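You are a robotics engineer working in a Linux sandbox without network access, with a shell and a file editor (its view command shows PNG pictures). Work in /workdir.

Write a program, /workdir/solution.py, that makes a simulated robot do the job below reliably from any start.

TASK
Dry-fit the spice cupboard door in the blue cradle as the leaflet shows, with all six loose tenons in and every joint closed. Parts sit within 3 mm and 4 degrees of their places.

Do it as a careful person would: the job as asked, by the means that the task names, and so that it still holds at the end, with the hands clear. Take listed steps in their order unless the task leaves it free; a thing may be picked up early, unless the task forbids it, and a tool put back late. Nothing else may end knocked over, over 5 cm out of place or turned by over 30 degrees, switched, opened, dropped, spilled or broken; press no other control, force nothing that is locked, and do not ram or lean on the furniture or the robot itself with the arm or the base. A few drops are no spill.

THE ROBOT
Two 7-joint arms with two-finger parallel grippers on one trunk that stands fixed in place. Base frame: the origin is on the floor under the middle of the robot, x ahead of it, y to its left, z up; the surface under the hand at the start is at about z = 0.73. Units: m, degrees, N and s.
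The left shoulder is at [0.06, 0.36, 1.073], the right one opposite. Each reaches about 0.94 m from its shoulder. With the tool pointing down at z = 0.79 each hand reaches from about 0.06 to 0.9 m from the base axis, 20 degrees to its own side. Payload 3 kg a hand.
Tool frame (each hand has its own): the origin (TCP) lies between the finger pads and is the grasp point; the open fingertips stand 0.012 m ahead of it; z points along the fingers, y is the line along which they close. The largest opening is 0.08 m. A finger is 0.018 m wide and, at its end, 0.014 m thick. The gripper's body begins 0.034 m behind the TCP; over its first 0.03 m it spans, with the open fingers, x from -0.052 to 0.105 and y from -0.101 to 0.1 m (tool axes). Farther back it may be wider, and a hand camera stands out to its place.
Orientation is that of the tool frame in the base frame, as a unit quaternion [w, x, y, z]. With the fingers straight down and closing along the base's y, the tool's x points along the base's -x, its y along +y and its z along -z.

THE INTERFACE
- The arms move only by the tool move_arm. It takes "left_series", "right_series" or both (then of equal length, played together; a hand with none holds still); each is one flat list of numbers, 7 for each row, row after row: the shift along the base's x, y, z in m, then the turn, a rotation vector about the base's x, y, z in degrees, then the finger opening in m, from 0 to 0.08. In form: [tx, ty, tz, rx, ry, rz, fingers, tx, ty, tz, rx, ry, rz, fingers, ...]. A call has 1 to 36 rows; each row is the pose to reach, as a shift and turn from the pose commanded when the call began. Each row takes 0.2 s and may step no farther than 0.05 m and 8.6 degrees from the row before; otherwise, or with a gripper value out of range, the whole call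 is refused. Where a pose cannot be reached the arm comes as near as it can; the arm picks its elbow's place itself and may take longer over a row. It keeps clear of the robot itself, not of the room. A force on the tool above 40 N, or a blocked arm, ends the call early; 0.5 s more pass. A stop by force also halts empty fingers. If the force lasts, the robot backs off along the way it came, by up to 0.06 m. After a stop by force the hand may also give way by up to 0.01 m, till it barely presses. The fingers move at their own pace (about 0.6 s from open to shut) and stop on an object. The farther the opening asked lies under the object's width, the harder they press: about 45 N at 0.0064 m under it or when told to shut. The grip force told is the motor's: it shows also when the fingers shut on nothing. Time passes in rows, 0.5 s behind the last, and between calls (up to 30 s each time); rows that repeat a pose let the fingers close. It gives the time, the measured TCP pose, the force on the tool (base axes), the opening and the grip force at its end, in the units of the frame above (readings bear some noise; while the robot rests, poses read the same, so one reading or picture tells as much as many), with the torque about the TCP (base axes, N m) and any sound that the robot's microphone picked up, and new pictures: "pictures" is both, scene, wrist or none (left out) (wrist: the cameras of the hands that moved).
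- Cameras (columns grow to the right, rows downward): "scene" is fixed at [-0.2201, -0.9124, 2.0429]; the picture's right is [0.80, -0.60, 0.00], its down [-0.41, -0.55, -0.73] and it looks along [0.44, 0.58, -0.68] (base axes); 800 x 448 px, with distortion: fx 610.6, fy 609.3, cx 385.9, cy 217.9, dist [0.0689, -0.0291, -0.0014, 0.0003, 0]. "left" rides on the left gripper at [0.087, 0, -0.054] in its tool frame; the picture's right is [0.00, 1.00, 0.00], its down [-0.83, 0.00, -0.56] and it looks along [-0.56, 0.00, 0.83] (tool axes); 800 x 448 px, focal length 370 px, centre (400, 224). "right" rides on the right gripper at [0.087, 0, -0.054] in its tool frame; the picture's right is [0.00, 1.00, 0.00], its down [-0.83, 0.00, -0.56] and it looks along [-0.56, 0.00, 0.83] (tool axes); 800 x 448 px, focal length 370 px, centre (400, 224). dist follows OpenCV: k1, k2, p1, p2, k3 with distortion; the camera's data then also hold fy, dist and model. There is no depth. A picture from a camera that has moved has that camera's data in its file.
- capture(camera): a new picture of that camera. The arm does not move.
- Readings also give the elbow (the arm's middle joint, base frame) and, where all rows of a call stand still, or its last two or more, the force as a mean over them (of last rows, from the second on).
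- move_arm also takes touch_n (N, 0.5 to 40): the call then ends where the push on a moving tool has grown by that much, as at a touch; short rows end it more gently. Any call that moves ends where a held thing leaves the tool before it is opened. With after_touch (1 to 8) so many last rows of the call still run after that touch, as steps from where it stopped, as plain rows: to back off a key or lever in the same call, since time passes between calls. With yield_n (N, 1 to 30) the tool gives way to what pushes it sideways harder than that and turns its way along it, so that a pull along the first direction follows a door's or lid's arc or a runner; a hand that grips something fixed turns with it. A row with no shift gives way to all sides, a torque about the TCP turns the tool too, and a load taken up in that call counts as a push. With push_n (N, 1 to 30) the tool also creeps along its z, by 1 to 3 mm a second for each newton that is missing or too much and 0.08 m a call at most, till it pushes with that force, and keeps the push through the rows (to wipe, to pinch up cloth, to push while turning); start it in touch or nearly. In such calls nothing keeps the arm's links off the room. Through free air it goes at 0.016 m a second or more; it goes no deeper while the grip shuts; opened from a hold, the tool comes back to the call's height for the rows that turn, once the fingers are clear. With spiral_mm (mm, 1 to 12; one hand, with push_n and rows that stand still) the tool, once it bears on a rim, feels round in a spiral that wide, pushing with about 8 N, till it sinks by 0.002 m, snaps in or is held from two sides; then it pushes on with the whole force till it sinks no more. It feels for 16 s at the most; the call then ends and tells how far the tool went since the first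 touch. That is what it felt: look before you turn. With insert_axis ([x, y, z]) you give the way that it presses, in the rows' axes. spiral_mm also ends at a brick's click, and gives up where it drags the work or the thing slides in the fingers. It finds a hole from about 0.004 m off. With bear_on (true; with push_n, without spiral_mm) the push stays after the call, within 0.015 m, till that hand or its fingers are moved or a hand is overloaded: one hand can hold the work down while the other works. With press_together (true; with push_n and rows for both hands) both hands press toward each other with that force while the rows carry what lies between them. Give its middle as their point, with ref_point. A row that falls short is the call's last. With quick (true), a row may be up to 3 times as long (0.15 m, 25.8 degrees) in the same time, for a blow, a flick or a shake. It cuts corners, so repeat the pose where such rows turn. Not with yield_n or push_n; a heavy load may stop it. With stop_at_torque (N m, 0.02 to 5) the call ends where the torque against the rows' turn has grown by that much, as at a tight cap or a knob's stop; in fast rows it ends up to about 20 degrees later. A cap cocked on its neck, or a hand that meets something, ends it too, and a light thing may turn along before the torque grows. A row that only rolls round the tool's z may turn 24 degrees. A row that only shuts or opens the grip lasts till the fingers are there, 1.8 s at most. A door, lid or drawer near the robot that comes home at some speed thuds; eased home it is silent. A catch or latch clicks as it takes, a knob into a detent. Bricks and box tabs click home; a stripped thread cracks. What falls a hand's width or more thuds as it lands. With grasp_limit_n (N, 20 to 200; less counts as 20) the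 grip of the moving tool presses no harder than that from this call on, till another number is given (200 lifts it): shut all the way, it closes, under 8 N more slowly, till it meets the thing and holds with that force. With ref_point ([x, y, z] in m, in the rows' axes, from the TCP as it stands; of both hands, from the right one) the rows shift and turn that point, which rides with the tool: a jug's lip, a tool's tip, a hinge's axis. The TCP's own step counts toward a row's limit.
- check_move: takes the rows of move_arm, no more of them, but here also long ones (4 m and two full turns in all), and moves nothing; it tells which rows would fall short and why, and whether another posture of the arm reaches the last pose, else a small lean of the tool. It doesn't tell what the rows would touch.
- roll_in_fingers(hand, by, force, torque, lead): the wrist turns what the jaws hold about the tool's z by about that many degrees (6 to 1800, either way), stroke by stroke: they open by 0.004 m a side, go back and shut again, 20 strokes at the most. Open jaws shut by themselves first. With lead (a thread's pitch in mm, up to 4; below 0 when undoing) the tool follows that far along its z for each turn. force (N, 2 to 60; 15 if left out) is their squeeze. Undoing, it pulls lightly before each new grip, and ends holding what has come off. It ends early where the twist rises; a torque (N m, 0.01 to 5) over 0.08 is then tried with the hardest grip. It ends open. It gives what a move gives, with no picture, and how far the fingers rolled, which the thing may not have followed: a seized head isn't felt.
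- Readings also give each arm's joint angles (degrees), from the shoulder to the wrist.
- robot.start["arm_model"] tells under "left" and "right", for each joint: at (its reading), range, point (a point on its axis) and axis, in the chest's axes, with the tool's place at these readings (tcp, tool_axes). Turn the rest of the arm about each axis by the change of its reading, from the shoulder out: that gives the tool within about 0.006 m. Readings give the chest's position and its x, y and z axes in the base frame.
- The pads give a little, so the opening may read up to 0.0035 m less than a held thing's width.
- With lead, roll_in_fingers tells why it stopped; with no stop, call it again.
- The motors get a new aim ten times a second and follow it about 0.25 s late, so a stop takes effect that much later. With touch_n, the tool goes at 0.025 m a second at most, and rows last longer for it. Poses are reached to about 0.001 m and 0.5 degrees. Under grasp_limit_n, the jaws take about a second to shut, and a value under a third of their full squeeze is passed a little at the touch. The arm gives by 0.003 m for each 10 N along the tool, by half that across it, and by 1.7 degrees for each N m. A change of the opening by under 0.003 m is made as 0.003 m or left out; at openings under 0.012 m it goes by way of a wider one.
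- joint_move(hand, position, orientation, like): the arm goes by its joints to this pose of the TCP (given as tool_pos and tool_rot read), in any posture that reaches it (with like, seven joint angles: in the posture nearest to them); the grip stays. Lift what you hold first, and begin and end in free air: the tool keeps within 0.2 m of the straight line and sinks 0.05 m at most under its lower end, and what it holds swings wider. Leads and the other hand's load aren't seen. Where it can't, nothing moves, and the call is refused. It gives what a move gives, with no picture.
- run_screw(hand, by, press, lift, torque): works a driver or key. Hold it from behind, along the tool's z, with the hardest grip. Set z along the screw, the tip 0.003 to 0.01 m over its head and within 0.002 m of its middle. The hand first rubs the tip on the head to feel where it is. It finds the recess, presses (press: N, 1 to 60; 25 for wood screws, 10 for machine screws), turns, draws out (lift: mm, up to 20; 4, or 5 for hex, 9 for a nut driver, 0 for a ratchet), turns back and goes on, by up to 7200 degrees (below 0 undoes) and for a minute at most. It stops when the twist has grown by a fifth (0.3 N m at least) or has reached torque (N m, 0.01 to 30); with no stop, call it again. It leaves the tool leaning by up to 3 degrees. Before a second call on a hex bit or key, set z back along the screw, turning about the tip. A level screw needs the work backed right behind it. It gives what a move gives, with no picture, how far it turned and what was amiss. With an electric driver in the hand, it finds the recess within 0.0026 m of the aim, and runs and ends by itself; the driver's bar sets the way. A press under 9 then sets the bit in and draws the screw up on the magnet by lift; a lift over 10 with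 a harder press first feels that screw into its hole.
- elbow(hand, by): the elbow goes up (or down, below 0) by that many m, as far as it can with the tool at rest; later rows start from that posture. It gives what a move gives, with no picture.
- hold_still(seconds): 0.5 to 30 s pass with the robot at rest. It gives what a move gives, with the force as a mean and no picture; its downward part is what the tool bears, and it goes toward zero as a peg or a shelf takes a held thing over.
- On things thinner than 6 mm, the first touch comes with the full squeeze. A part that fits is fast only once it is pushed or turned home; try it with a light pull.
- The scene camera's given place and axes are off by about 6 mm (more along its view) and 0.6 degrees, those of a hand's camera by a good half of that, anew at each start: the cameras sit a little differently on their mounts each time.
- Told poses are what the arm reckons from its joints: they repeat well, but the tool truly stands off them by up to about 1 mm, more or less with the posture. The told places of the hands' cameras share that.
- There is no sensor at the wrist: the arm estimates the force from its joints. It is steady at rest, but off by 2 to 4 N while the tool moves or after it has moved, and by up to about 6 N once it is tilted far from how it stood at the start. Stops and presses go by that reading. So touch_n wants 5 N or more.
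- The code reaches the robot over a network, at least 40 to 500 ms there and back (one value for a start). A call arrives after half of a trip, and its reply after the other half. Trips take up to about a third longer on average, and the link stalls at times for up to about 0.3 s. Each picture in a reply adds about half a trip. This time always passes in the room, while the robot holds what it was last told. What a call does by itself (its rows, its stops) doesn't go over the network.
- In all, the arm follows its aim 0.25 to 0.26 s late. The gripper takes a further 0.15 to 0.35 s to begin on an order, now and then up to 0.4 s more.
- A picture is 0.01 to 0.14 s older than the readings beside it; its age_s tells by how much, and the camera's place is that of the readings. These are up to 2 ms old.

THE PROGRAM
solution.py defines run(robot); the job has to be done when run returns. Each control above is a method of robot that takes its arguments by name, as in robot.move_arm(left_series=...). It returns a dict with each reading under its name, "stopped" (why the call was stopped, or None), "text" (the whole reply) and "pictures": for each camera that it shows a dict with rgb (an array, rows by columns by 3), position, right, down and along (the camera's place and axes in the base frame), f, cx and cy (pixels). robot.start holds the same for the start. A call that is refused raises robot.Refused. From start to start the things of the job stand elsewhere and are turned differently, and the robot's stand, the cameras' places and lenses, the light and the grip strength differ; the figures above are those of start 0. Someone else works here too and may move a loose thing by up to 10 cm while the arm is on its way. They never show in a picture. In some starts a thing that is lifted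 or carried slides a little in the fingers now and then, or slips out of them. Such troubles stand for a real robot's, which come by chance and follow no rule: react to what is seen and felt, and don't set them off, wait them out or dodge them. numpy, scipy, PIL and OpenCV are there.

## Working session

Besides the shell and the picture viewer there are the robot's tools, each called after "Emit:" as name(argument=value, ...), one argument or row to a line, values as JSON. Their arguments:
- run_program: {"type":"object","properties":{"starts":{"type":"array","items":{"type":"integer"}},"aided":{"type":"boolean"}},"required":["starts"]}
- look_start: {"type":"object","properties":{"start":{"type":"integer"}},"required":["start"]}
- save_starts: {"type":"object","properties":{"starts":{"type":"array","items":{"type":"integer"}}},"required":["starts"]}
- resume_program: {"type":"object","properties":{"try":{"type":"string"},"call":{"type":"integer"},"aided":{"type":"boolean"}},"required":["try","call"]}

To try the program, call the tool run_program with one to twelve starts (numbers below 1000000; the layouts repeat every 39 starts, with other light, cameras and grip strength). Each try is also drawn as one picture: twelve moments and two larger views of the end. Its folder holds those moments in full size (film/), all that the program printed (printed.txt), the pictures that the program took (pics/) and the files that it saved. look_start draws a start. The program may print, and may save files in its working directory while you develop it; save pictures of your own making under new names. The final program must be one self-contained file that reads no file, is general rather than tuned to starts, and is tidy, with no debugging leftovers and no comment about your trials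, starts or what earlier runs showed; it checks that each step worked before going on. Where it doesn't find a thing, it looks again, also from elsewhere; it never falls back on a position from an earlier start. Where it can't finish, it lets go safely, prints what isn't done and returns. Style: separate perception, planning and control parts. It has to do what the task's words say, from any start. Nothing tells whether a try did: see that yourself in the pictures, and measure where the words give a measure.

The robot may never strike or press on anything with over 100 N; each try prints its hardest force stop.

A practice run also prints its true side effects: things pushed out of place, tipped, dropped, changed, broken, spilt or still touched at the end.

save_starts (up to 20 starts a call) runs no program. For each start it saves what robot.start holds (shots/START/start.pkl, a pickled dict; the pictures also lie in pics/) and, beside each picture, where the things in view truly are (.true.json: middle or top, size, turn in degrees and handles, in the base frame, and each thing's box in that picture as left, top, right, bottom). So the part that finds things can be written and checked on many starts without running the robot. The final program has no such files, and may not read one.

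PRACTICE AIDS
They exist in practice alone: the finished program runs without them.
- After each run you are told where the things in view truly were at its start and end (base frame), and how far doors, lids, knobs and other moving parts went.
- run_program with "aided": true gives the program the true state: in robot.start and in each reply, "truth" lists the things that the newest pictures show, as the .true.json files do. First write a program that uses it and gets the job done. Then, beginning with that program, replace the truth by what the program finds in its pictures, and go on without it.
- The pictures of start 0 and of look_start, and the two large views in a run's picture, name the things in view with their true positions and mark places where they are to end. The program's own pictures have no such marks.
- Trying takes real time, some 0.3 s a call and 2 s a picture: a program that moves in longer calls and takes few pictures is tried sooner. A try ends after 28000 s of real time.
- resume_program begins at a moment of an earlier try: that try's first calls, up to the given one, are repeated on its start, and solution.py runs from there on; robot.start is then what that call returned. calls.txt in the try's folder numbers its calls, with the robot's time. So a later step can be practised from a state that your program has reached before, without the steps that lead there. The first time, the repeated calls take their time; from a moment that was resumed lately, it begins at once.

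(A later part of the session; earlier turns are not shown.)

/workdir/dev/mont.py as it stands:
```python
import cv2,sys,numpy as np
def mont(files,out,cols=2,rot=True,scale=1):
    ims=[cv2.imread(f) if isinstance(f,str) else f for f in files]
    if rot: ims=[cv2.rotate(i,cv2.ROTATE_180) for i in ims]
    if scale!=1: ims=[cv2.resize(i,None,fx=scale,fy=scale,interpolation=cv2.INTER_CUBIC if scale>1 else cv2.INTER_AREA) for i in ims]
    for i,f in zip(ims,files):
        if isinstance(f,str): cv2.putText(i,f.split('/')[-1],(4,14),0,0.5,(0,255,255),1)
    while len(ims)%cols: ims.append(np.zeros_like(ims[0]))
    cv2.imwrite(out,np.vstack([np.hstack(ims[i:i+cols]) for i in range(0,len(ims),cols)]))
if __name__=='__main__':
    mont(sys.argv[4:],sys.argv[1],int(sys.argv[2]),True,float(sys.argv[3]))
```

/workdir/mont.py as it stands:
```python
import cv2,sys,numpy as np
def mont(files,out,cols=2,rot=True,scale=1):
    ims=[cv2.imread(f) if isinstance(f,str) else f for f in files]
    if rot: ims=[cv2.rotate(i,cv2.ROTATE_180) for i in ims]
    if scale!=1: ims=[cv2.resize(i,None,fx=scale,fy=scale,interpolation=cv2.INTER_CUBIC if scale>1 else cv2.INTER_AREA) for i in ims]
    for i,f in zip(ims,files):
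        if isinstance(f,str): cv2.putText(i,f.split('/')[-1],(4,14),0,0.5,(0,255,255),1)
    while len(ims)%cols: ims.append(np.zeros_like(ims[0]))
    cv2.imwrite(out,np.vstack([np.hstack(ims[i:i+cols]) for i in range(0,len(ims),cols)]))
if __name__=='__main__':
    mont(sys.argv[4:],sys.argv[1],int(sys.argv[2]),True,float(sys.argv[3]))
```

```bash
cd /workdir; cat src/e_plan.py
```

```text
# =============================================================================
# Planning
# =============================================================================

HANDS = {"left": 1, "right": -1}
HOVER = 0.025
DOWN = np.diag([-1.0, 1.0, -1.0])


def tool_pose(position, yaw=0.0, pitch=0.0, roll=0.0):
    """A tool pose; with all angles zero the fingers point down and close along y."""
    return Pose(position, turn(Z, yaw) @ turn(Y, pitch) @ turn(X, roll) @ DOWN)


def parking_pose(hand):
    """Where a hand waits while the other works, in the base frame."""
    return tool_pose((0.34, 0.5 * HANDS[hand], 1.12), -45 * HANDS[hand])


class Reach:
    """A simple model of how far one arm can stretch and twist, in the base frame."""

    def __init__(self, start, hand):
        model = start["arm_model"][hand]
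        points, tcp = np.array(model["point"]), np.array(model["tcp"])
        self.hand, self.side = hand, HANDS[hand]
        self.shoulder = points[0] + start["chest position"]
        self.upper_arm = np.linalg.norm(points[3] - points[0])
        self.forearm = np.linalg.norm(points[4] - points[3])
        self.hand_length = abs((tcp - points[4]) @ model["axis"][6])
        self.wrist_offset = np.linalg.norm(np.cross(tcp - points[4], model["axis"][6]))
        self.twist_middle, self.twist_span = np.mean(model["range"][6]), np.ptp(model["range"][6]) / 2

    def strain(self, positions, axes):
        """A cost for each of several tool poses; infinite for those out of reach."""
        x, z = axes[..., 0], axes[..., 2]
        hub = positions - self.hand_length * z - self.shoulder
        forearm = hub
        for _ in range(2):
            outward = unit(forearm - (forearm * z).sum(-1, keepdims=True) * z)
            wrist = hub - self.wrist_offset * outward
            span, ahead = np.linalg.norm(wrist, axis=-1, keepdims=True), unit(wrist)
            along = (self.upper_arm ** 2 - self.forearm ** 2 + span ** 2) / (2 * span)
            rise = np.sqrt(np.maximum(self.upper_arm ** 2 - along ** 2, 0))
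            forearm = wrist - along * ahead - rise * unit(Z - ahead[..., 2:] * ahead)
        spare = self.upper_arm + self.forearm - span[..., 0]
        twist = self.side * np.arctan2((np.cross(outward, x) * z).sum(-1), -(outward * x).sum(-1)) / DEG
        twist_spare = self.twist_span - np.abs((twist - self.twist_middle + 180) % 360 - 180)
        other = parking_pose("right" if self.hand == "left" else "left").t
        possible = ((spare > 0.014) & (span[..., 0] > 0.24) & (twist_spare > 15)
                    & ((unit(forearm) * z).sum(-1) < np.cos(27 * DEG))
                    & (np.linalg.norm((hub + self.shoulder - other)[..., :2], axis=-1) > 0.28))
        return np.where(possible, np.maximum(0.05 - spare, 0) * 60 + np.maximum(60 - twist_spare, 0) / 30, np.inf)

    def angles(self, pose):
        """Yaw, pitch and roll of a tool pose, the yaw wound as the last joint has it."""
        yaw, pitch, roll = Rotation.from_matrix(pose.R @ DOWN).as_euler("ZYX", degrees=True)
        dx, dy, _ = pose.t - self.hand_length * pose.R[:, 2] - self.shoulder
        middle = np.arctan2(dy, dx) / DEG + self.side * self.twist_middle
        return np.array([(yaw - middle + 180) % 360 - 180 + middle, pitch, roll])

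    def line(self, start, end, fractions):
        """Tool poses at these fractions of the way from one pose to another."""
        a, b = self.angles(start), self.angles(end)
        return [tool_pose(start.t + (end.t - start.t) * s, *(a + (b - a) * s)) for s in fractions]


class Boxes:
    """A set of turned boxes, made from pairs of a pose and the boxes that stand at it."""

    def __init__(self, *groups):
        self.centres = np.concatenate([pose(boxes.mean(1)) for pose, boxes in groups])
        self.axes = np.concatenate([np.tile(pose.R.T, (len(boxes), 1, 1)) for pose, boxes in groups])
        self.halves = np.concatenate([(boxes[:, 1] - boxes[:, 0]) / 2 for _, boxes in groups])

    def clearance(self, other):
        """A lower bound of the distance to another set; negative if the two overlap."""
        mine, theirs = np.broadcast_arrays(self.axes[:, None], other.axes[None])
        crossed = np.cross(mine[:, :, :, None], theirs[:, :, None]).reshape(*mine.shape[:2], 9, 3)
        tests = np.concatenate([mine, theirs, unit(crossed + 1e-9)], axis=2).swapaxes(-1, -2)
        apart = np.abs((self.centres[:, None] - other.centres)[:, :, None] @ tests)
        extent = self.halves[:, None, None] @ np.abs(mine @ tests) + other.halves[:, None] @ np.abs(theirs @ tests)
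        return (apart - extent).max(-1).min()


def bounds(kind):
    return np.array([[-SIZES[kind] / 2, SIZES[kind] / 2]])


def hand_boxes(closed, opened):
    """The hand with a margin around it, its fingers anywhere between two openings."""
    hand = Shape().solid((-24, 24), (-106, 106), (-54, -29)).solid((-35, 35), (-106, 106), (-110, -48))
    hand.solid((64, 114), (-18, 18), (-110, -49)).solid((-60, 64), (-22, 22), (-110, -47))
    hand.solid((-55, 55), (-55, 55), (-170, -100)).solid((-110, 110), (-110, 110), (-290, -160))
    inner, outer = closed / MM / 2 + 1, opened / MM / 2
    for side in (-1, 1):
        hand.solid((-10, 10), (side * inner, side * (outer + 17)), (-10, 13))
        hand.solid((-13, 13), (side * inner, side * (outer + 31)), (-34, -8))
    return hand.boxes


TABLE = Shape().solid((-600, 600), (-800, 800), (-50, -BOARD_THICKNESS))
SCREWDRIVERS = Shape().solid((165, 240), (-380, -160), (-10, 225))
LEAFLET, LEAFLET_LEAN = Shape().solid((0, 100), (-290, 290), (0, 305)), Pose(R=turn(Y, 28))


def obstacles(scene, parts):
    return Boxes(*[(Pose(), shape.boxes) for shape in (TABLE, SCREWDRIVERS, SHAPES["kit"])],
                 (scene.leaflet @ LEAFLET_LEAN, LEAFLET.boxes), *[(part.pose, bounds(part.kind)) for part in parts])


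class Grasp:
    """A way to hold a standing part near its top: by its faces or, turned by 90, by its edges.

    `pose` is the tool's in the part's frame. With `lean` the hand comes in askew, to
    keep off something beside the part, and tips the part on its edge as the fingers shut.
    """

    def __init__(self, kind, facing, tilt, offset, lean):
        size, by_edges = SIZES[kind], facing % 180 != 0
        fingertip = 12 * np.cos(tilt * DEG) + 9 * abs(np.sin(tilt * DEG))
        depth = 16.3 if kind == "tenon" else 26
        self.pose = tool_pose((offset * MM, 0, size[2] / 2 + (fingertip - depth) * MM), facing, tilt)
        edge = Pose(size / 2 * (0, -np.sign(lean), -1))
        self.approach = edge @ Pose(R=turn(X, lean)) @ edge.inv @ self.pose
        self.width = size[0] if by_edges else size[1]
        self.release = self.width + 0.012
        self.extras = (0.03,) if lean else (0.022, 0.014, 0.008)
        self.cost = (tilt / 15) ** 2 + abs(offset) / 15 + 6 * by_edges + abs(lean) / 2


def grasps_for(kind):
    offsets = (0, -25, 25) if kind == "panel" else (0, -20, 20, -40, 40) if "stile" in kind else (0,)
    leans = (0, -10, 10) if "stile" in kind else (0,)
    facings = (0, 180, 90, 270) if kind in RAILS else (0, 180)
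    grasps = [Grasp(kind, *choice) for choice in itertools.product(facings, range(-30, 31, 10), offsets, leans)]
    return [grasp for grasp in grasps
            if Boxes((grasp.pose, hand_boxes(grasp.width, grasp.width))).clearance(Boxes((Pose(), bounds(kind)))) > 0]


GRASPS = {kind: grasps_for(kind) for kind in SIZES}


class Seat:
    """Where a part belongs.

    `depth` is how far above its place it meets its guides, `force` how hard it may be pressed.
    """

    def __init__(self, name, kind, pose, depth=0.0, guides=(), force=8.0):
        self.name, self.kind, self.pose = name, kind, pose
        self.depth, self.guides, self.force = depth, guides, force
        self.part = None

    def aim(self):
        """The seat's pose, shifted and turned to suit its guides as they stand."""
        if not self.guides:
            return self.pose
        meant, actual = [], []
        for guide in self.guides:
            nearest = np.clip(guide.pose.inv(self.pose.t + Z), *bounds(guide.kind)[0])
            meant.append(guide.pose(nearest))
            actual.append(guide.part.pose(nearest))
        meant, shifts = np.array(meant), np.array(actual) - meant
        slope = np.polyfit(meant[:, 1], shifts[:, 0], 1)[0] if len(meant) > 1 else 0
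        return Pose(self.pose.t + shifts.mean(0) * (1, 1, 0), turn(Z, -slope / DEG) @ self.pose.R)


def leaflet_steps():
    """The seats of the door, step by step as the leaflet has them."""
    sides = ("left", "middle", "right")
    bottom = Seat("bottom stile", "bottom stile", standing("bottom stile", 0, 0, 12), 0.024)
    lower = [Seat(f"lower {side} tenon", "tenon", standing("tenon", 0, y, 36), 0.021, [bottom], 32)
             for side, y in zip(sides, JOINTS)]
    rails = [Seat(f"{side} rail", kind, standing(kind, 0, y, 57, yaw), 0.019, [tenon], 20)
             for side, y, tenon, kind, yaw
             in zip(sides, JOINTS, lower, ("end rail", "twin rail", "end rail"), (-90, 90, 90))]
    panels = [Seat(f"{side} panel", "panel", standing("panel", 0, y / 2, 49), 0.133, pair)
              for side, y, pair in zip(sides[::2], JOINTS[::2], (rails[:2], rails[1:]))]
    upper = [Seat(f"upper {side} tenon", "tenon", standing("tenon", 0, y, 161), 0.021, [rail], 32)
             for side, y, rail in zip(sides, JOINTS, rails)]
    top = Seat("top stile", "top stile", standing("top stile", 0, 0, 182), 0.019, upper, 28)
    return [[bottom], lower, rails, panels, upper, [top]]


class Transfer:
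    """One hand takes one part to one seat; `flip` turns a symmetric part end for end on the way."""

    def __init__(self, part, seat, hand, grasp, flip, opening, cost):
        self.part, self.seat, self.hand, self.grasp = part, seat, hand, grasp
        self.flip, self.opening, self.cost = flip, opening, cost


class Planner:
    """Chooses transfers and ways that are in reach and touch nothing."""

    def __init__(self, scene, reaches, calibrations):
        self.scene, self.reaches, self.calibrations = scene, reaches, calibrations

    def strain(self, hand, poses, rise=0.0):
        """The arm's strain at kit poses, or as far above them, whichever is worse."""
        kit = self.calibrations[hand].kit
        positions, axes = kit([pose.t for pose in poses]), kit.R @ [pose.R for pose in poses]
        return np.maximum(*[self.reaches[hand].strain(positions + Z * lift, axes) for lift in (0, rise)])

    def direct(self, part, seat, without=()):
        """The cheapest single transfer of a part to a seat, or None."""
        grasps = GRASPS[part.kind]
        flips = [upright(0, 0, 0, yaw) for yaw in ((0,) if part.kind == "end rail" else (0, 180))]
        choices = []
        for hand, flip in itertools.product(HANDS, flips):
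            costs = (self.strain(hand, [part.pose @ grasp.approach for grasp in grasps], 0.06)
                     + self.strain(hand, [seat.pose @ flip @ grasp.pose for grasp in grasps], seat.depth + HOVER))
            choices += [(cost + grasp.cost, hand, grasp, flip) for cost, grasp in zip(costs, grasps) if cost < np.inf]
        around = obstacles(self.scene, [other for other in self.scene.parts if other not in (part, *without)])
        for cost, hand, grasp, flip in sorted(choices, key=lambda choice: choice[0]):
            if Boxes((seat.pose @ flip @ grasp.pose, hand_boxes(grasp.width, grasp.release))).clearance(around) < 0:
                continue
            for opening in grasp.width + np.array(grasp.extras):
                if Boxes((part.pose @ grasp.approach, hand_boxes(grasp.width, opening))).clearance(around) > 0:
                    return Transfer(part, seat, hand, grasp, flip, opening, cost)
        return None

    def free_spots(self, part, near, loose):
        """Places on the board where a part can stand out of the way, nearest first."""
        others = [other for other in self.scene.parts if other is not part]
        around = obstacles(self.scene, others)
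        footprint = bounds(part.kind) + np.array([[-20, -20, 1], [20, 20, 0]]) * MM
        work = np.array([other.pose.t[:2] for other in loose if other is not part]
                        + [(0, joint * MM) for joint in JOINTS])
        spots = np.array(list(itertools.product(range(-220, 101, 20), range(-420, 421, 30))))
        for x, y in spots[np.argsort(np.linalg.norm(spots * MM - near[:2], axis=1))]:
            if part.kind != "tenon" and np.linalg.norm(work - (x * MM, y * MM), axis=1).min() < 0.1:
                continue
            for yaw in (90, -90, 0, 180)[::1 if part.kind == "end rail" else 2]:
                pose = standing(part.kind, x, y, 0, yaw)
                if Boxes((pose, footprint)).clearance(around) > 0:
                    yield Seat("a free spot", part.kind, pose)

    def detour(self, part, spots, helps):
        """A transfer of a part to one of the spots after which `helps()` is true, or None."""
        home = part.pose
        for spot in itertools.islice(spots, 150):
            part.pose = spot.pose
            helpful = helps()
            part.pose = home
            transfer = helpful and self.direct(part, spot)
            if transfer:
                return transfer
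        return None

    def next_transfer(self, seats, loose):
        """The next thing to do for these empty seats: fill one, or make that possible."""
        pairs = [(part, seat) for seat in seats for part in loose if part.kind == seat.kind]
        if seats[0].kind in RAILS:
            first = min((part for part, _ in pairs), key=lambda part: np.abs(part.pose.t[:2] / (1, 2.5)).max())
            rounds = [[pair for pair in pairs if pair[0] is first], pairs]
        else:
            rounds = [[pair for pair in pairs if pair[1] is seats[0]], pairs]
        for pairs in rounds:
            transfers = list(filter(None, (self.direct(*pair) for pair in pairs)))
            if transfers:
                return min(transfers, key=lambda transfer: transfer.cost)
            for part, seat in pairs:
                transfer = self.clear_way(part, seat, loose) or self.bring_nearer(part, seat, seats, loose)
                if transfer:
                    return transfer
        return None

    def clear_way(self, part, seat, loose):
        """A transfer that takes away a rail which stands in the hand's way, or None."""
        rails = [rail for rail in loose if rail.kind in RAILS and rail is not part]
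        for count in (1, 2, 3):
            for blocking in itertools.combinations(rails, count):
                if self.direct(part, seat, blocking):
                    rail, rest = blocking[0], blocking[1:]
                    spots = self.free_spots(rail, rail.pose.t + (-0.15, 0.15, 0), loose)
                    transfer = self.detour(rail, spots, lambda: self.direct(part, seat, rest))
                    if transfer:
                        return transfer
        return None

    def bring_nearer(self, part, seat, seats, loose):
        """A transfer that stands a part where it can be taken anew for its seat, or None."""
        def easy():
            onward = self.direct(part, seat)
            return onward and onward.cost < 5

        if part.kind == "panel":
            spots = [Seat("the other opening", "panel", other.pose, other.depth, other.guides)
                     for other in seats if other is not seat]
        else:
            spots = self.free_spots(part, np.array([-0.19, (part.pose.t[1] + seat.pose.t[1]) / 2]), loose)
        return self.detour(part, spots, easy)

    def way(self, hand, start, goal, opening, load=None):
        """Waypoints from one kit pose to another: up, across at the lowest clear height, and down."""
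        around = obstacles(self.scene, [part for part in self.scene.parts if not part.holder])
        carried = [(Pose(), hand_boxes(0, opening))] + ([(load.pose, bounds(load.kind))] if load else [])
        kit = self.calibrations[hand].kit
        height = max(start.t[2], goal.t[2])
        while True:
            ends = [pose.shifted(Z * (height - pose.t[2])) for pose in (start, goal)]
            poses = [kit.inv @ pose for pose in self.reaches[hand].line(kit @ ends[0], kit @ ends[1], np.linspace(0, 1, 25))]
            room = min(Boxes(*[(pose @ place, boxes) for place, boxes in carried]).clearance(around) for pose in poses)
            if room > 0.018 or height > 0.42:
                return [*ends, goal]
            height += 0.015
```

```bash
cd /workdir; cat src/f_control.py dev/tail.py dev/load.py
```

```text
# =============================================================================
# Control
# =============================================================================

class Mishap(Exception):
    """Something went otherwise than planned; the step is looked at and tried anew."""


class Impasse(Exception):
    """The job can't be finished."""


class Arm:
    """Moves one arm to poses in the kit frame."""

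    def __init__(self, robot, hand):
        self.robot, self.hand = robot, hand
        self.reading = robot.start
        self.reach = Reach(robot.start, hand)
        self.calibration = Calibration(self.told.inv @ camera_pose(robot.start["pictures"][hand]))
        self.frame = self.calibration.kit
        self.opening = 0.03
        self.parked = False

    @property
    def told(self):
        w, *xyz = self.reading[self.hand + "_tool_rot"]
        return Pose(self.reading[self.hand + "_tool_pos"], Rotation.from_quat([*xyz, w]).as_matrix())

    @property
    def tool(self):
        return self.frame.inv @ self.told

    @property
    def gap(self):
        return self.reading[self.hand + "_finger_gap"]

    @property
    def load(self):
        """The upward force on the tool."""
        return self.reading[self.hand + "_contact_force"][2]

    def play(self, rows, **options):
        """Run rows of shifts and turns; returns why they were stopped, if they were."""
        series = [float(value) for row in rows for value in (*row, self.opening)]
        self.reading = self.robot.move_arm(**{self.hand + "_series": series}, **options)
        self.parked = False
        return self.reading["stopped"]

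    def move(self, *goals, stride=0.035):
        """Go through free air by way of these poses, easing in and out of each."""
        base, path = self.told, []
        corners = [base] + [self.frame @ goal for goal in goals]
        for start, end in zip(corners, corners[1:]):
            turned = np.abs(self.reach.angles(end) - self.reach.angles(start)).sum()
            strides = max(np.linalg.norm(end.t - start.t) / stride, turned / 7)
            if strides > 0.05 or end is corners[-1]:
                path += self.reach.line(start, end, eased(strides))
        for first in range(0, len(path), 22):
            poses = path[first:first + 22]
            stopped = self.play([np.r_[pose.t - base.t, rotvec_of(pose.R @ base.R.T) / DEG] for pose in poses])
            if stopped:
                raise Mishap(f"the {self.hand} arm was stopped: {stopped}")
            base = poses[-1]

    def miss(self, goal):
        """How far the tool is from a pose, a degree counting as two millimetres."""
        step = self.tool.step_to(goal)
        return np.linalg.norm(step[:3]) + np.linalg.norm(step[3:]) / DEG * 2 * MM

    def settle(self, goal, tolerance=0.8 * MM):
        """Close in on a pose that is near."""
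        for _ in range(2):
            if self.miss(goal) > tolerance:
                self.move(goal)
        if self.miss(goal) > 4 * MM:
            raise Mishap(f"the {self.hand} hand doesn't get to its place")

    def lower(self, by, stride=0.005):
        """Shift the commanded pose straight down, whether or not the tool can follow."""
        count = int(min(np.ceil(abs(by) / stride), 30))
        return self.play([np.r_[-self.frame.R[:, 2] * by * s, 0, 0, 0] for s in np.linspace(0, 1, count + 1)[1:]])

    def grip(self, opening):
        self.opening = opening
        return self.play([np.zeros(6)])

    def look(self):
        self.play([np.zeros(6)], pictures="wrist")
        return View(self.reading["pictures"][self.hand], self.hand, self.told, self.gap, self.calibration)

    def park(self):
        if not self.parked:
            self.frame = self.calibration.kit
            spot = self.frame.inv @ parking_pose(self.hand)
            self.opening = max(self.opening, 0.03)
            self.move(self.tool.shifted(Z * max(0.28 - self.tool.t[2], 0)), spot, stride=0.048)
            self.parked = True


def eased(strides):
    """Fractions of a way that is so many full strides long, with short steps at both ends."""
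    count = int(np.ceil(strides)) + (2 if strides > 0.4 else 0)
    ramp = np.minimum(np.arange(count), np.arange(count)[::-1]) if count else np.zeros(1)
    steps = np.minimum((ramp + 1) / 3, 1)
    return np.cumsum(steps) / steps.sum()


SEATED = {"bottom stile": spread((1, 0.5, 0.1), (0.3, 0.02, 0.2)), "top stile": spread((1, 0.7, 0.5), (0.5, 0.2, 0.3)),
          "end rail": spread((0.6, 0.5, 0.1), (0.3, 0.2, 1.2)), "twin rail": spread((0.6, 0.5, 0.1), (0.3, 0.2, 1.2)),
          "tenon": spread((0.6, 0.4, 0.3), (1, 1, 1.2)), "panel": spread((1.5, 0.6, 0.1), (0.3, 0.1, 0.4))}
IN_HAND = spread((1.5, 1, 1.5), (0.3, 1, 0.4))
SURVEY = [((-0.24, 0.08, 0.38), 0, 0), ((-0.05, 0.20, 0.32), 0, -10), ((-0.08, 0.10, 0.30), 75, 0),
          ((-0.18, 0.22, 0.32), -10, 25), ((-0.06, 0.36, 0.32), -90, 0), ((-0.10, 0.12, 0.30), -150, 0)]
"""Tool places, yaws and pitches from which the left hand looks over the kit; the right one mirrors them."""
LOOKOUTS = [(0.38, 0.08, 1.17), (0.55, 0.0, 1.17), (0.45, 0.3, 1.17)]


class Job:
    """Builds the door, checking each move by sight and feel."""

    def __init__(self, robot):
        self.arms = {hand: Arm(robot, hand) for hand in HANDS}
        self.scene = Scene()
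        self.planner = Planner(self.scene, {hand: arm.reach for hand, arm in self.arms.items()},
                               {hand: arm.calibration for hand, arm in self.arms.items()})
        self.steps = leaflet_steps()
        self.seats = [seat for step in self.steps for seat in step]

    @property
    def loose(self):
        return [part for part in self.scene.parts if all(seat.part is not part for seat in self.seats)]

    def take_arm(self, hand):
        """One arm works at a time; the other waits aside."""
        for other in self.arms.values():
            if other.hand != hand:
                other.park()
        return self.arms[hand]

    def travel(self, arm, goal, load=None):
        arm.frame = arm.calibration.kit
        way = self.planner.way(arm.hand, arm.tool, goal, max(arm.opening, arm.gap), load)
        arm.move(*way, stride=0.035 if load else 0.048)

    # ---- looking ----

    def locate_kit(self):
        arm, views = self.take_arm("left"), []
        for place in LOOKOUTS:
            arm.move(arm.tool.shifted(Z * max(0.33 - arm.tool.t[2], 0)), arm.frame.inv @ tool_pose(place), stride=0.048)
            views.append(arm.look())
            kit = find_kit(views)
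            if kit is not None:
                return kit
        raise Impasse("the kit with the blue cradle isn't in sight")

    def tour(self, hand):
        """Pictures of one hand's side of the board from all around."""
        arm, side, views = self.take_arm(hand), HANDS[hand], []
        for (x, y, z), yaw, pitch in SURVEY:
            pose = tool_pose((x, side * y, z), side * yaw, pitch)
            if self.planner.strain(hand, [pose])[0] < np.inf:
                self.travel(arm, pose)
                views.append(arm.look())
        return views

    def survey(self):
        """Find the kit, calibrate both hand cameras on it and find the parts that stand loose."""
        kit, views = self.locate_kit(), []
        for hand, arm in self.arms.items():
            arm.calibration.start_from(kit)
            own = self.tour(hand)
            if not self.scene.calibrate(own).confirms:
                raise Impasse(f"the {hand} camera's pictures don't match the kit")
            kit = arm.calibration.kit
            views += own
        self.scene.leaflet = find_leaflet(views) or self.scene.leaflet
        for part in [part for part in self.scene.parts if "stile" in part.kind]:
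            if self.scene.weigh(part, views).share < 0.75:
                self.scene.lose(part)
        self.scene.search(views)

    def observe(self, arm, focus, **options):
        """Look, and bring the scene and the arm's own frame up to date."""
        view = arm.look()
        evidence = self.scene.observe(view, focus, **options)
        arm.frame = view.frame
        return view, evidence

    # ---- taking and placing ----

    def sight(self, arm, part):
        """Make sure that a part about to be taken stands where it is thought to."""
        view, evidence = self.observe(arm, [part])
        if not evidence[part].confirms:
            self.scene.lose(part)
            self.scene.search([view], part.pose.t)
            raise Mishap(f"the {part.kind} isn't where it was")

    def pick(self, arm, transfer):
        part, grasp = transfer.part, transfer.grasp
        arm.opening = transfer.opening
        self.travel(arm, (part.pose @ grasp.approach).shifted(Z * 0.045))
        self.sight(arm, part)
        arm.move((part.pose @ grasp.approach).shifted(Z * 0.04), part.pose @ grasp.approach, stride=0.02)
        self.sight(arm, part)
        arm.settle(part.pose @ grasp.approach)
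        arm.grip(0)
        if not -0.004 < arm.gap - grasp.width < 0.0015:
            arm.grip(transfer.opening)
            raise Mishap(f"the fingers didn't close on the {part.kind}")
        out = part.pose.R[:, 2]
        part.pose, part.holder = grasp.pose.inv, arm.hand
        part.play = np.abs(grasp.pose.R.round()).dot(IN_HAND.reshape(2, 3).T).T.ravel()
        arm.move(arm.tool.shifted(out * 0.035), stride=0.012)

    def place(self, arm, transfer):
        part, seat = transfer.part, transfer.seat
        guides = [guide.part for guide in seat.guides]
        focus = [part, *guides, *[below.part for guide in seat.guides for below in guide.guides]]

        def goal(lift=0.0):
            return (seat.aim() @ transfer.flip @ part.pose.inv).shifted(Z * lift)

        self.travel(arm, goal(seat.depth + HOVER), part)
        self.observe(arm, focus)
        for attempt in range(3):
            arm.move(goal(seat.depth + 0.015), goal(seat.depth + 0.004), stride=0.012)
            self.observe(arm, focus)
            arm.settle(goal(seat.depth + 0.004), 0.5 * MM)
            if self.insert(arm, goal(), seat):
                break
            arm.move(goal(seat.depth + 0.015))
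        else:
            raise Impasse(f"the {part.kind} doesn't go into its place")
        arm.grip(transfer.grasp.release)
        part.pose, part.holder = seat.aim(), None
        part.play = SEATED[part.kind] if seat.guides or seat in self.seats else STANDING
        arm.move(arm.tool.shifted(Z * 0.045), stride=0.02)
        arm.opening = max(arm.opening, 0.04)
        _, evidence = self.observe(arm, focus)
        seat.part = part

    def insert(self, arm, home, seat):
        """Lower the held part from just above its seat and press it home; False if it catches on the rim."""
        def height():
            return arm.tool.t[2] - home.t[2]

        def lower_to(level, stride=0.005):
            nonlocal aimed
            stopped = arm.lower(aimed - level, stride)
            aimed = level
            if stopped:
                raise Mishap(f"the {seat.kind} was stopped on its way in: {stopped}")

        aimed, idle = height(), arm.load
        if seat.depth:
            lower_to(seat.depth - 0.008, 0.004)
            if height() > seat.depth - 0.005:
                lower_to(height())
                arm.play([np.zeros(6)], push_n=10, spiral_mm=3, insert_axis=[0, 0, -1])
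                aimed = height()
                if height() > seat.depth - 0.004:
                    return False
            if aimed > 0.02:
                lower_to(0.012, 0.015)
        lower_to(min(aimed, -0.003))
        while seat.depth and height() > 0.0007 and arm.load - idle < seat.force - 2:
            lower_to(aimed - np.clip((seat.force - arm.load + idle) / 1800, 0.001, 0.005))
        lower_to(height() - 0.001)
        return True

    # ---- the job ----

    def fill(self, step):
        """Do one step of the leaflet."""
        for _ in range(len(step) + 8):
            seats = [seat for seat in step if seat.part is None]
            if not seats:
                return
            if self.scene.missing:
                self.scene.search(self.tour("left") + self.tour("right"))
            transfer = self.planner.next_transfer(seats, self.loose)
            if transfer is None:
                raise Impasse(f"there is no way to get the {seats[0].name} into place")
            arm = self.take_arm(transfer.hand)
            try:
                self.pick(arm, transfer)
                self.place(arm, transfer)
            except Mishap as mishap:
                print(mishap)
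                if transfer.part.holder:
                    raise Impasse(str(mishap))
        raise Impasse(f"the {step[0].kind} step keeps going wrong")

    def build(self):
        self.survey()
        for step in self.steps:
            self.fill(step)

    def finish(self):
        for arm in self.arms.values():
            arm.park()


def run(robot):
    job = Job(robot)
    try:
        job.build()
        print("The door is dry-fitted in the cradle.")
    except (Impasse, Mishap) as reason:
        print(f"Stopped: {reason}.")
        print("Not done:", ", ".join(seat.name for seat in job.seats if seat.part is None))
    job.finish()


# ---- development logging ----
import pickle, time, traceback
np.set_printoptions(precision=1, suppress=True, linewidth=200)
_LOG = {"calls": [], "looks": []}
_T0 = time.time()
_NAMES = {"bottom stile": "grooved stile", "top stile": "grooved stile", "end rail": "end rail", "twin rail": "twin groove rail",
          "tenon": "loose tenon", "panel": "painted door panel"}
def _out(*a):
    with open("log.txt", "a") as f: print("%3d" % len(_LOG["calls"]), *a, file=f)
def _strip(r):
    r = dict(r); r["pictures"] = {k: {a: b for a, b in v.items() if a != "rgb"} for k, v in r.get("pictures", {}).items()}
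    return r
class _Robot:
    def __init__(self, robot):
        self._r, self.start, self.Refused, self.last = robot, robot.start, robot.Refused, robot.start
        _LOG["start"] = _strip(robot.start)
    def __getattr__(self, name):
        def call(**kw):
            r = self.last = getattr(self._r, name)(**kw)
            _LOG["calls"].append((name, kw, _strip(r)))
            extra = r["text"].split("chest axes")[-1].split("\n", 1)[1:] 
            extra = [l for l in (extra[0].split("\n") if extra else []) if l and "truth" not in l and not l.startswith(("pictures", "picture"))]
            if r.get("stopped") or extra or r.get("sound"): _out("   !!", r.get("stopped"), r.get("sound"), str(extra)[:400])
            return r
        return call
def _truth(robot, kind, pose, kit):
    T = [t for t in robot.last.get("truth", []) if t["name"] == _NAMES.get(kind)]
    if not T or _LOG.get("origin") is None: return ""
    p = pose.t + _LOG["origin"]
    t = min(T, key=lambda t: np.linalg.norm(np.array(t["centre"]) - p))
    d = (p - t["centre"]) * 1000
    return "" if np.linalg.norm(d) > 120 else " err%s yaw%+.0f tilt%d" % (d, (pose.yaw - t["yaw"] + 90) % 180 - 90, t["tilt"] % 180)
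def _p(pose): return (pose.t.copy(), pose.R.copy())
def _wrap(cls, name):
    def deco(f):
        old = getattr(cls, name); setattr(cls, name, lambda *a, **k: f(old, *a, **k))
    return deco
@_wrap(Arm, "look")
def _(old, arm):
    v = old(arm); v.call = len(_LOG["calls"])
    for t in arm.robot.last.get("truth", []):
        if t["name"] == "door cradle": _LOG["origin"] = np.array([*t["centre"][:2], 0.739])
    return v
@_wrap(Job, "observe")
def _(old, job, arm, focus, **k):
    parts = list(job.scene.parts); before = {p: p.pose for p in parts}
    state = lambda: [(p.kind, _p(p.pose), p.play.copy(), p.holder, p in focus) for p in parts]
    rec = {"before": state(), "hand": arm.hand, "mount": _p(arm.calibration.mount), "kit": _p(arm.calibration.kit)}
    view, ev = old(job, arm, focus, **k)
    rec.update(call=view.call, after=state(), arm_error=_p(view.arm_error), evidence=[(ev[p].points, ev[p].agreeing) if p in ev else None for p in parts]); _LOG["looks"].append(rec)
    s = "look %s tcp%s arm%s kit %d/%.2f" % (arm.hand[0], view.tool.t * 1000, view.arm_error.t * 1000, ev[job.scene.kit].points, ev[job.scene.kit].share)
    for p in focus:
        if p not in ev: continue
        pose = view.tool @ p.pose if p.holder else p.pose
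        s += "\n        %s%s %d/%.2f at%s moved%s%s" % ("HELD " if p.holder else "", p.kind, ev[p].points, ev[p].share, pose.t * 1000, before[p].step_to(p.pose) / spread(1, 1), _truth(arm.robot, p.kind, pose, arm.calibration.kit))
    low = ["%s(%d,%d) %d/%.2f" % (p.kind, *(p.pose.t[:2] * 1000), e.points, e.share) for p, e in ev.items() if p not in focus and e.points >= 20 and e.share < 0.5]
    _out(s + ("\n        low: " + ", ".join(low) if low else ""))
    return view, ev
@_wrap(Scene, "calibrate")
def _(old, scene, views):
    e = old(scene, views); c = views[0].calibration
    _out("calibrated", views[0].hand, len(views), "views %d/%.2f" % (e.points, e.share), "mount", c.told_mount.step_to(c.mount) / spread(1, 1), "kit", c.kit.t * 1000, rotvec_of(c.kit.R) / DEG,
         "arm sd", np.std([v.arm_error.t for v in views], axis=0) * 1000)
    return e
@_wrap(Scene, "search")
def _(old, scene, views, *a, **k):
    n = len(scene.parts); t = time.time(); old(scene, views, *a, **k)
    _out("search", "%.0fs" % (time.time() - t), [(p.kind, np.round(p.pose.t * 1000).tolist(), round(p.pose.yaw), round(p.pose.lean)) for p in scene.parts[n:]], "missing", scene.missing, "leaflet", scene.leaflet.t * 1000, round(scene.leaflet.yaw, 1))
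@_wrap(Job, "pick")
def _(old, job, arm, t):
    e = Rotation.from_matrix(t.grasp.pose.R @ DOWN).as_euler("ZYX", degrees=True)
    _out("=== %s at %s -> %s %s by %s grasp %s %s open %.0f cost %.1f  clock %s real %.0f" % (t.part.kind, t.part.pose.t[:2] * 1000, t.seat.name, t.seat.pose.t[:2] * 1000, t.hand, e, t.grasp.pose.t * 1000, t.opening * 1000, t.cost, arm.robot.last["clock"], time.time() - _T0))
    return old(job, arm, t)
@_wrap(Arm, "lower")
def _(old, arm, by, *a, **k):
    r = old(arm, by, *a, **k); _out("   lower %.1f -> %s F%s" % (by * 1000, arm.tool.t * 1000, arm.reading[arm.hand + "_contact_force"])); return r
@_wrap(Arm, "settle")
def _(old, arm, goal, *a, **k):
    m = arm.tool.step_to(goal) / spread(1, 1); n = len(_LOG["calls"]); r = old(arm, goal, *a, **k)
    _out("   settle", m, "->", arm.tool.step_to(goal) / spread(1, 1), len(_LOG["calls"]) - n); return r
@_wrap(Arm, "grip")
def _(old, arm, opening):
    r = old(arm, opening); _out("   grip %.0f gap %.1f force %s" % (opening * 1000, arm.gap * 1000, arm.reading[arm.hand + "_finger_force"])); return r
@_wrap(Mishap, "__init__")
def _(old, self, *a):
    _out("MISHAP", *a); old(self, *a)
_run = run
def run(robot):
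    try:
        _run(_Robot(robot))
    except Exception:
        traceback.print_exc(); _out(traceback.format_exc())
    finally:
        _out("end real %.0f" % (time.time() - _T0)); pickle.dump(_LOG, open("log.pkl", "wb"))
import sys,pickle,json,time,glob
sys.path.insert(0,'/workdir/dev')
for _f in sorted(glob.glob('/workdir/src/*.py')): exec(compile(open(_f).read(),_f,'exec'))
np.set_printoptions(precision=2,suppress=True,linewidth=170)
KIND={'grooved stile':'stile','end rail':'end rail','twin groove rail':'twin rail','loose tenon':'tenon','painted door panel':'panel'}
def start_of(s): return pickle.load(open(f'/workdir/shots/{s}/start.pkl','rb'))
def truth_of(s):
    seen={}
    for c in ('scene','left','right'):
        for t in json.load(open(f'/workdir/shots/{s}/pics/000_{c}.true.json'))['things']: seen[(t['name'],tuple(t.get('centre',t.get('top',[]))))]=t
    T=list(seen.values()); top=[t for t in T if t['name']=='grooved stile' and t['tilt']>170][0]
    return np.array([top['centre'][0]+0.12,top['centre'][1],0.739]),T
def told_of(r,h):
    q=r[h+'_tool_rot']; return Pose(r[h+'_tool_pos'],Rotation.from_quat([*q[1:],q[0]]).as_matrix())
def draw(view,bodies,scale=1):
    s=Samples(view,bodies); s.search(3); m,t=s.match(0.8)
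    im=cv2.resize(np.clip(view.image[...,::-1],0,255).astype('u1'),None,fx=scale,fy=scale,interpolation=cv2.INTER_CUBIC)
    for p,mm,tt in zip(s.pixels,m,t):
        cv2.circle(im,tuple(int(round(((v+0.5)*scale-0.5)*16)) for v in p),12 if scale==1 else 18,(0,255,0) if tt>0.5 and abs(mm)<1 else (0,0,255),-1,cv2.LINE_AA,4)
    return im
from mont import mont
class Run:
    def __init__(s,name):
        s.dir=glob.glob(f'/workdir/runs/{name}*')[0]; s.log=pickle.load(open(s.dir+'/log.pkl','rb')); s.looks={l['call']:l for l in s.log['looks']}
        st=s.log['start']; s.cal={h:Calibration(told_of(st,h).inv@camera_pose(st['pictures'][h])) for h in HANDS}
        s.origin=s.log.get('origin')
        F=sorted([f for f in glob.glob(s.dir+'/pics/*.png') if '/000_' not in f],key=lambda f:int(f.split('/')[-1].split('_')[0])); s.files=dict(zip(s.picture_calls(),F))
        for l in s.log['looks']: s.cal[l['hand']].mount=Pose(*l['mount']); s.cal[l['hand']].kit=Pose(*l['kit'])
    def reply(s,n): return s.log['calls'][n-1][2]
    def picture_calls(s): return [i+1 for i,c in enumerate(s.log['calls']) if c[2]['pictures']]
    def view(s,n):
        r=s.reply(n); (h,p),=r['pictures'].items(); p=dict(p,rgb=cv2.imread(s.files[n])[...,::-1])
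        v=View(p,h,told_of(r,h),r[h+'_finger_gap'],s.cal[h]); v.call=n; return v
    def state(s,n,when='before'):
        l=s.looks[n]; v=s.view(n); sc=Scene(); sc.parts=[]; focus=[]
        s.cal[v.hand].mount=Pose(*l['mount']); s.cal[v.hand].kit=Pose(*l['kit'])
        for k,p,play,holder,f,*more in l[when]:
            b=Body(k,Pose(*p),play); b.holder=holder; sc.parts.append(b)
            if f: focus.append(b)
        if when=='after': v.arm_error=Pose(*l['arm_error'])
        return v,sc,focus
def crop(v,sc,body,scale=3,size=(260,220)):
    im=draw(v,[sc.kit]+[b for b in sc.parts if b.holder in (None,v.hand)],scale)
    c=v.pixels(v.to_camera(body).t[None])[0]; x0=int(np.clip(c[0]-size[0]/2,0,800-size[0])); y0=int(np.clip(c[1]-size[1]/2,0,448-size[1]))
    return im[y0*scale:(y0+size[1])*scale,x0*scale:(x0+size[0])*scale].copy()
```

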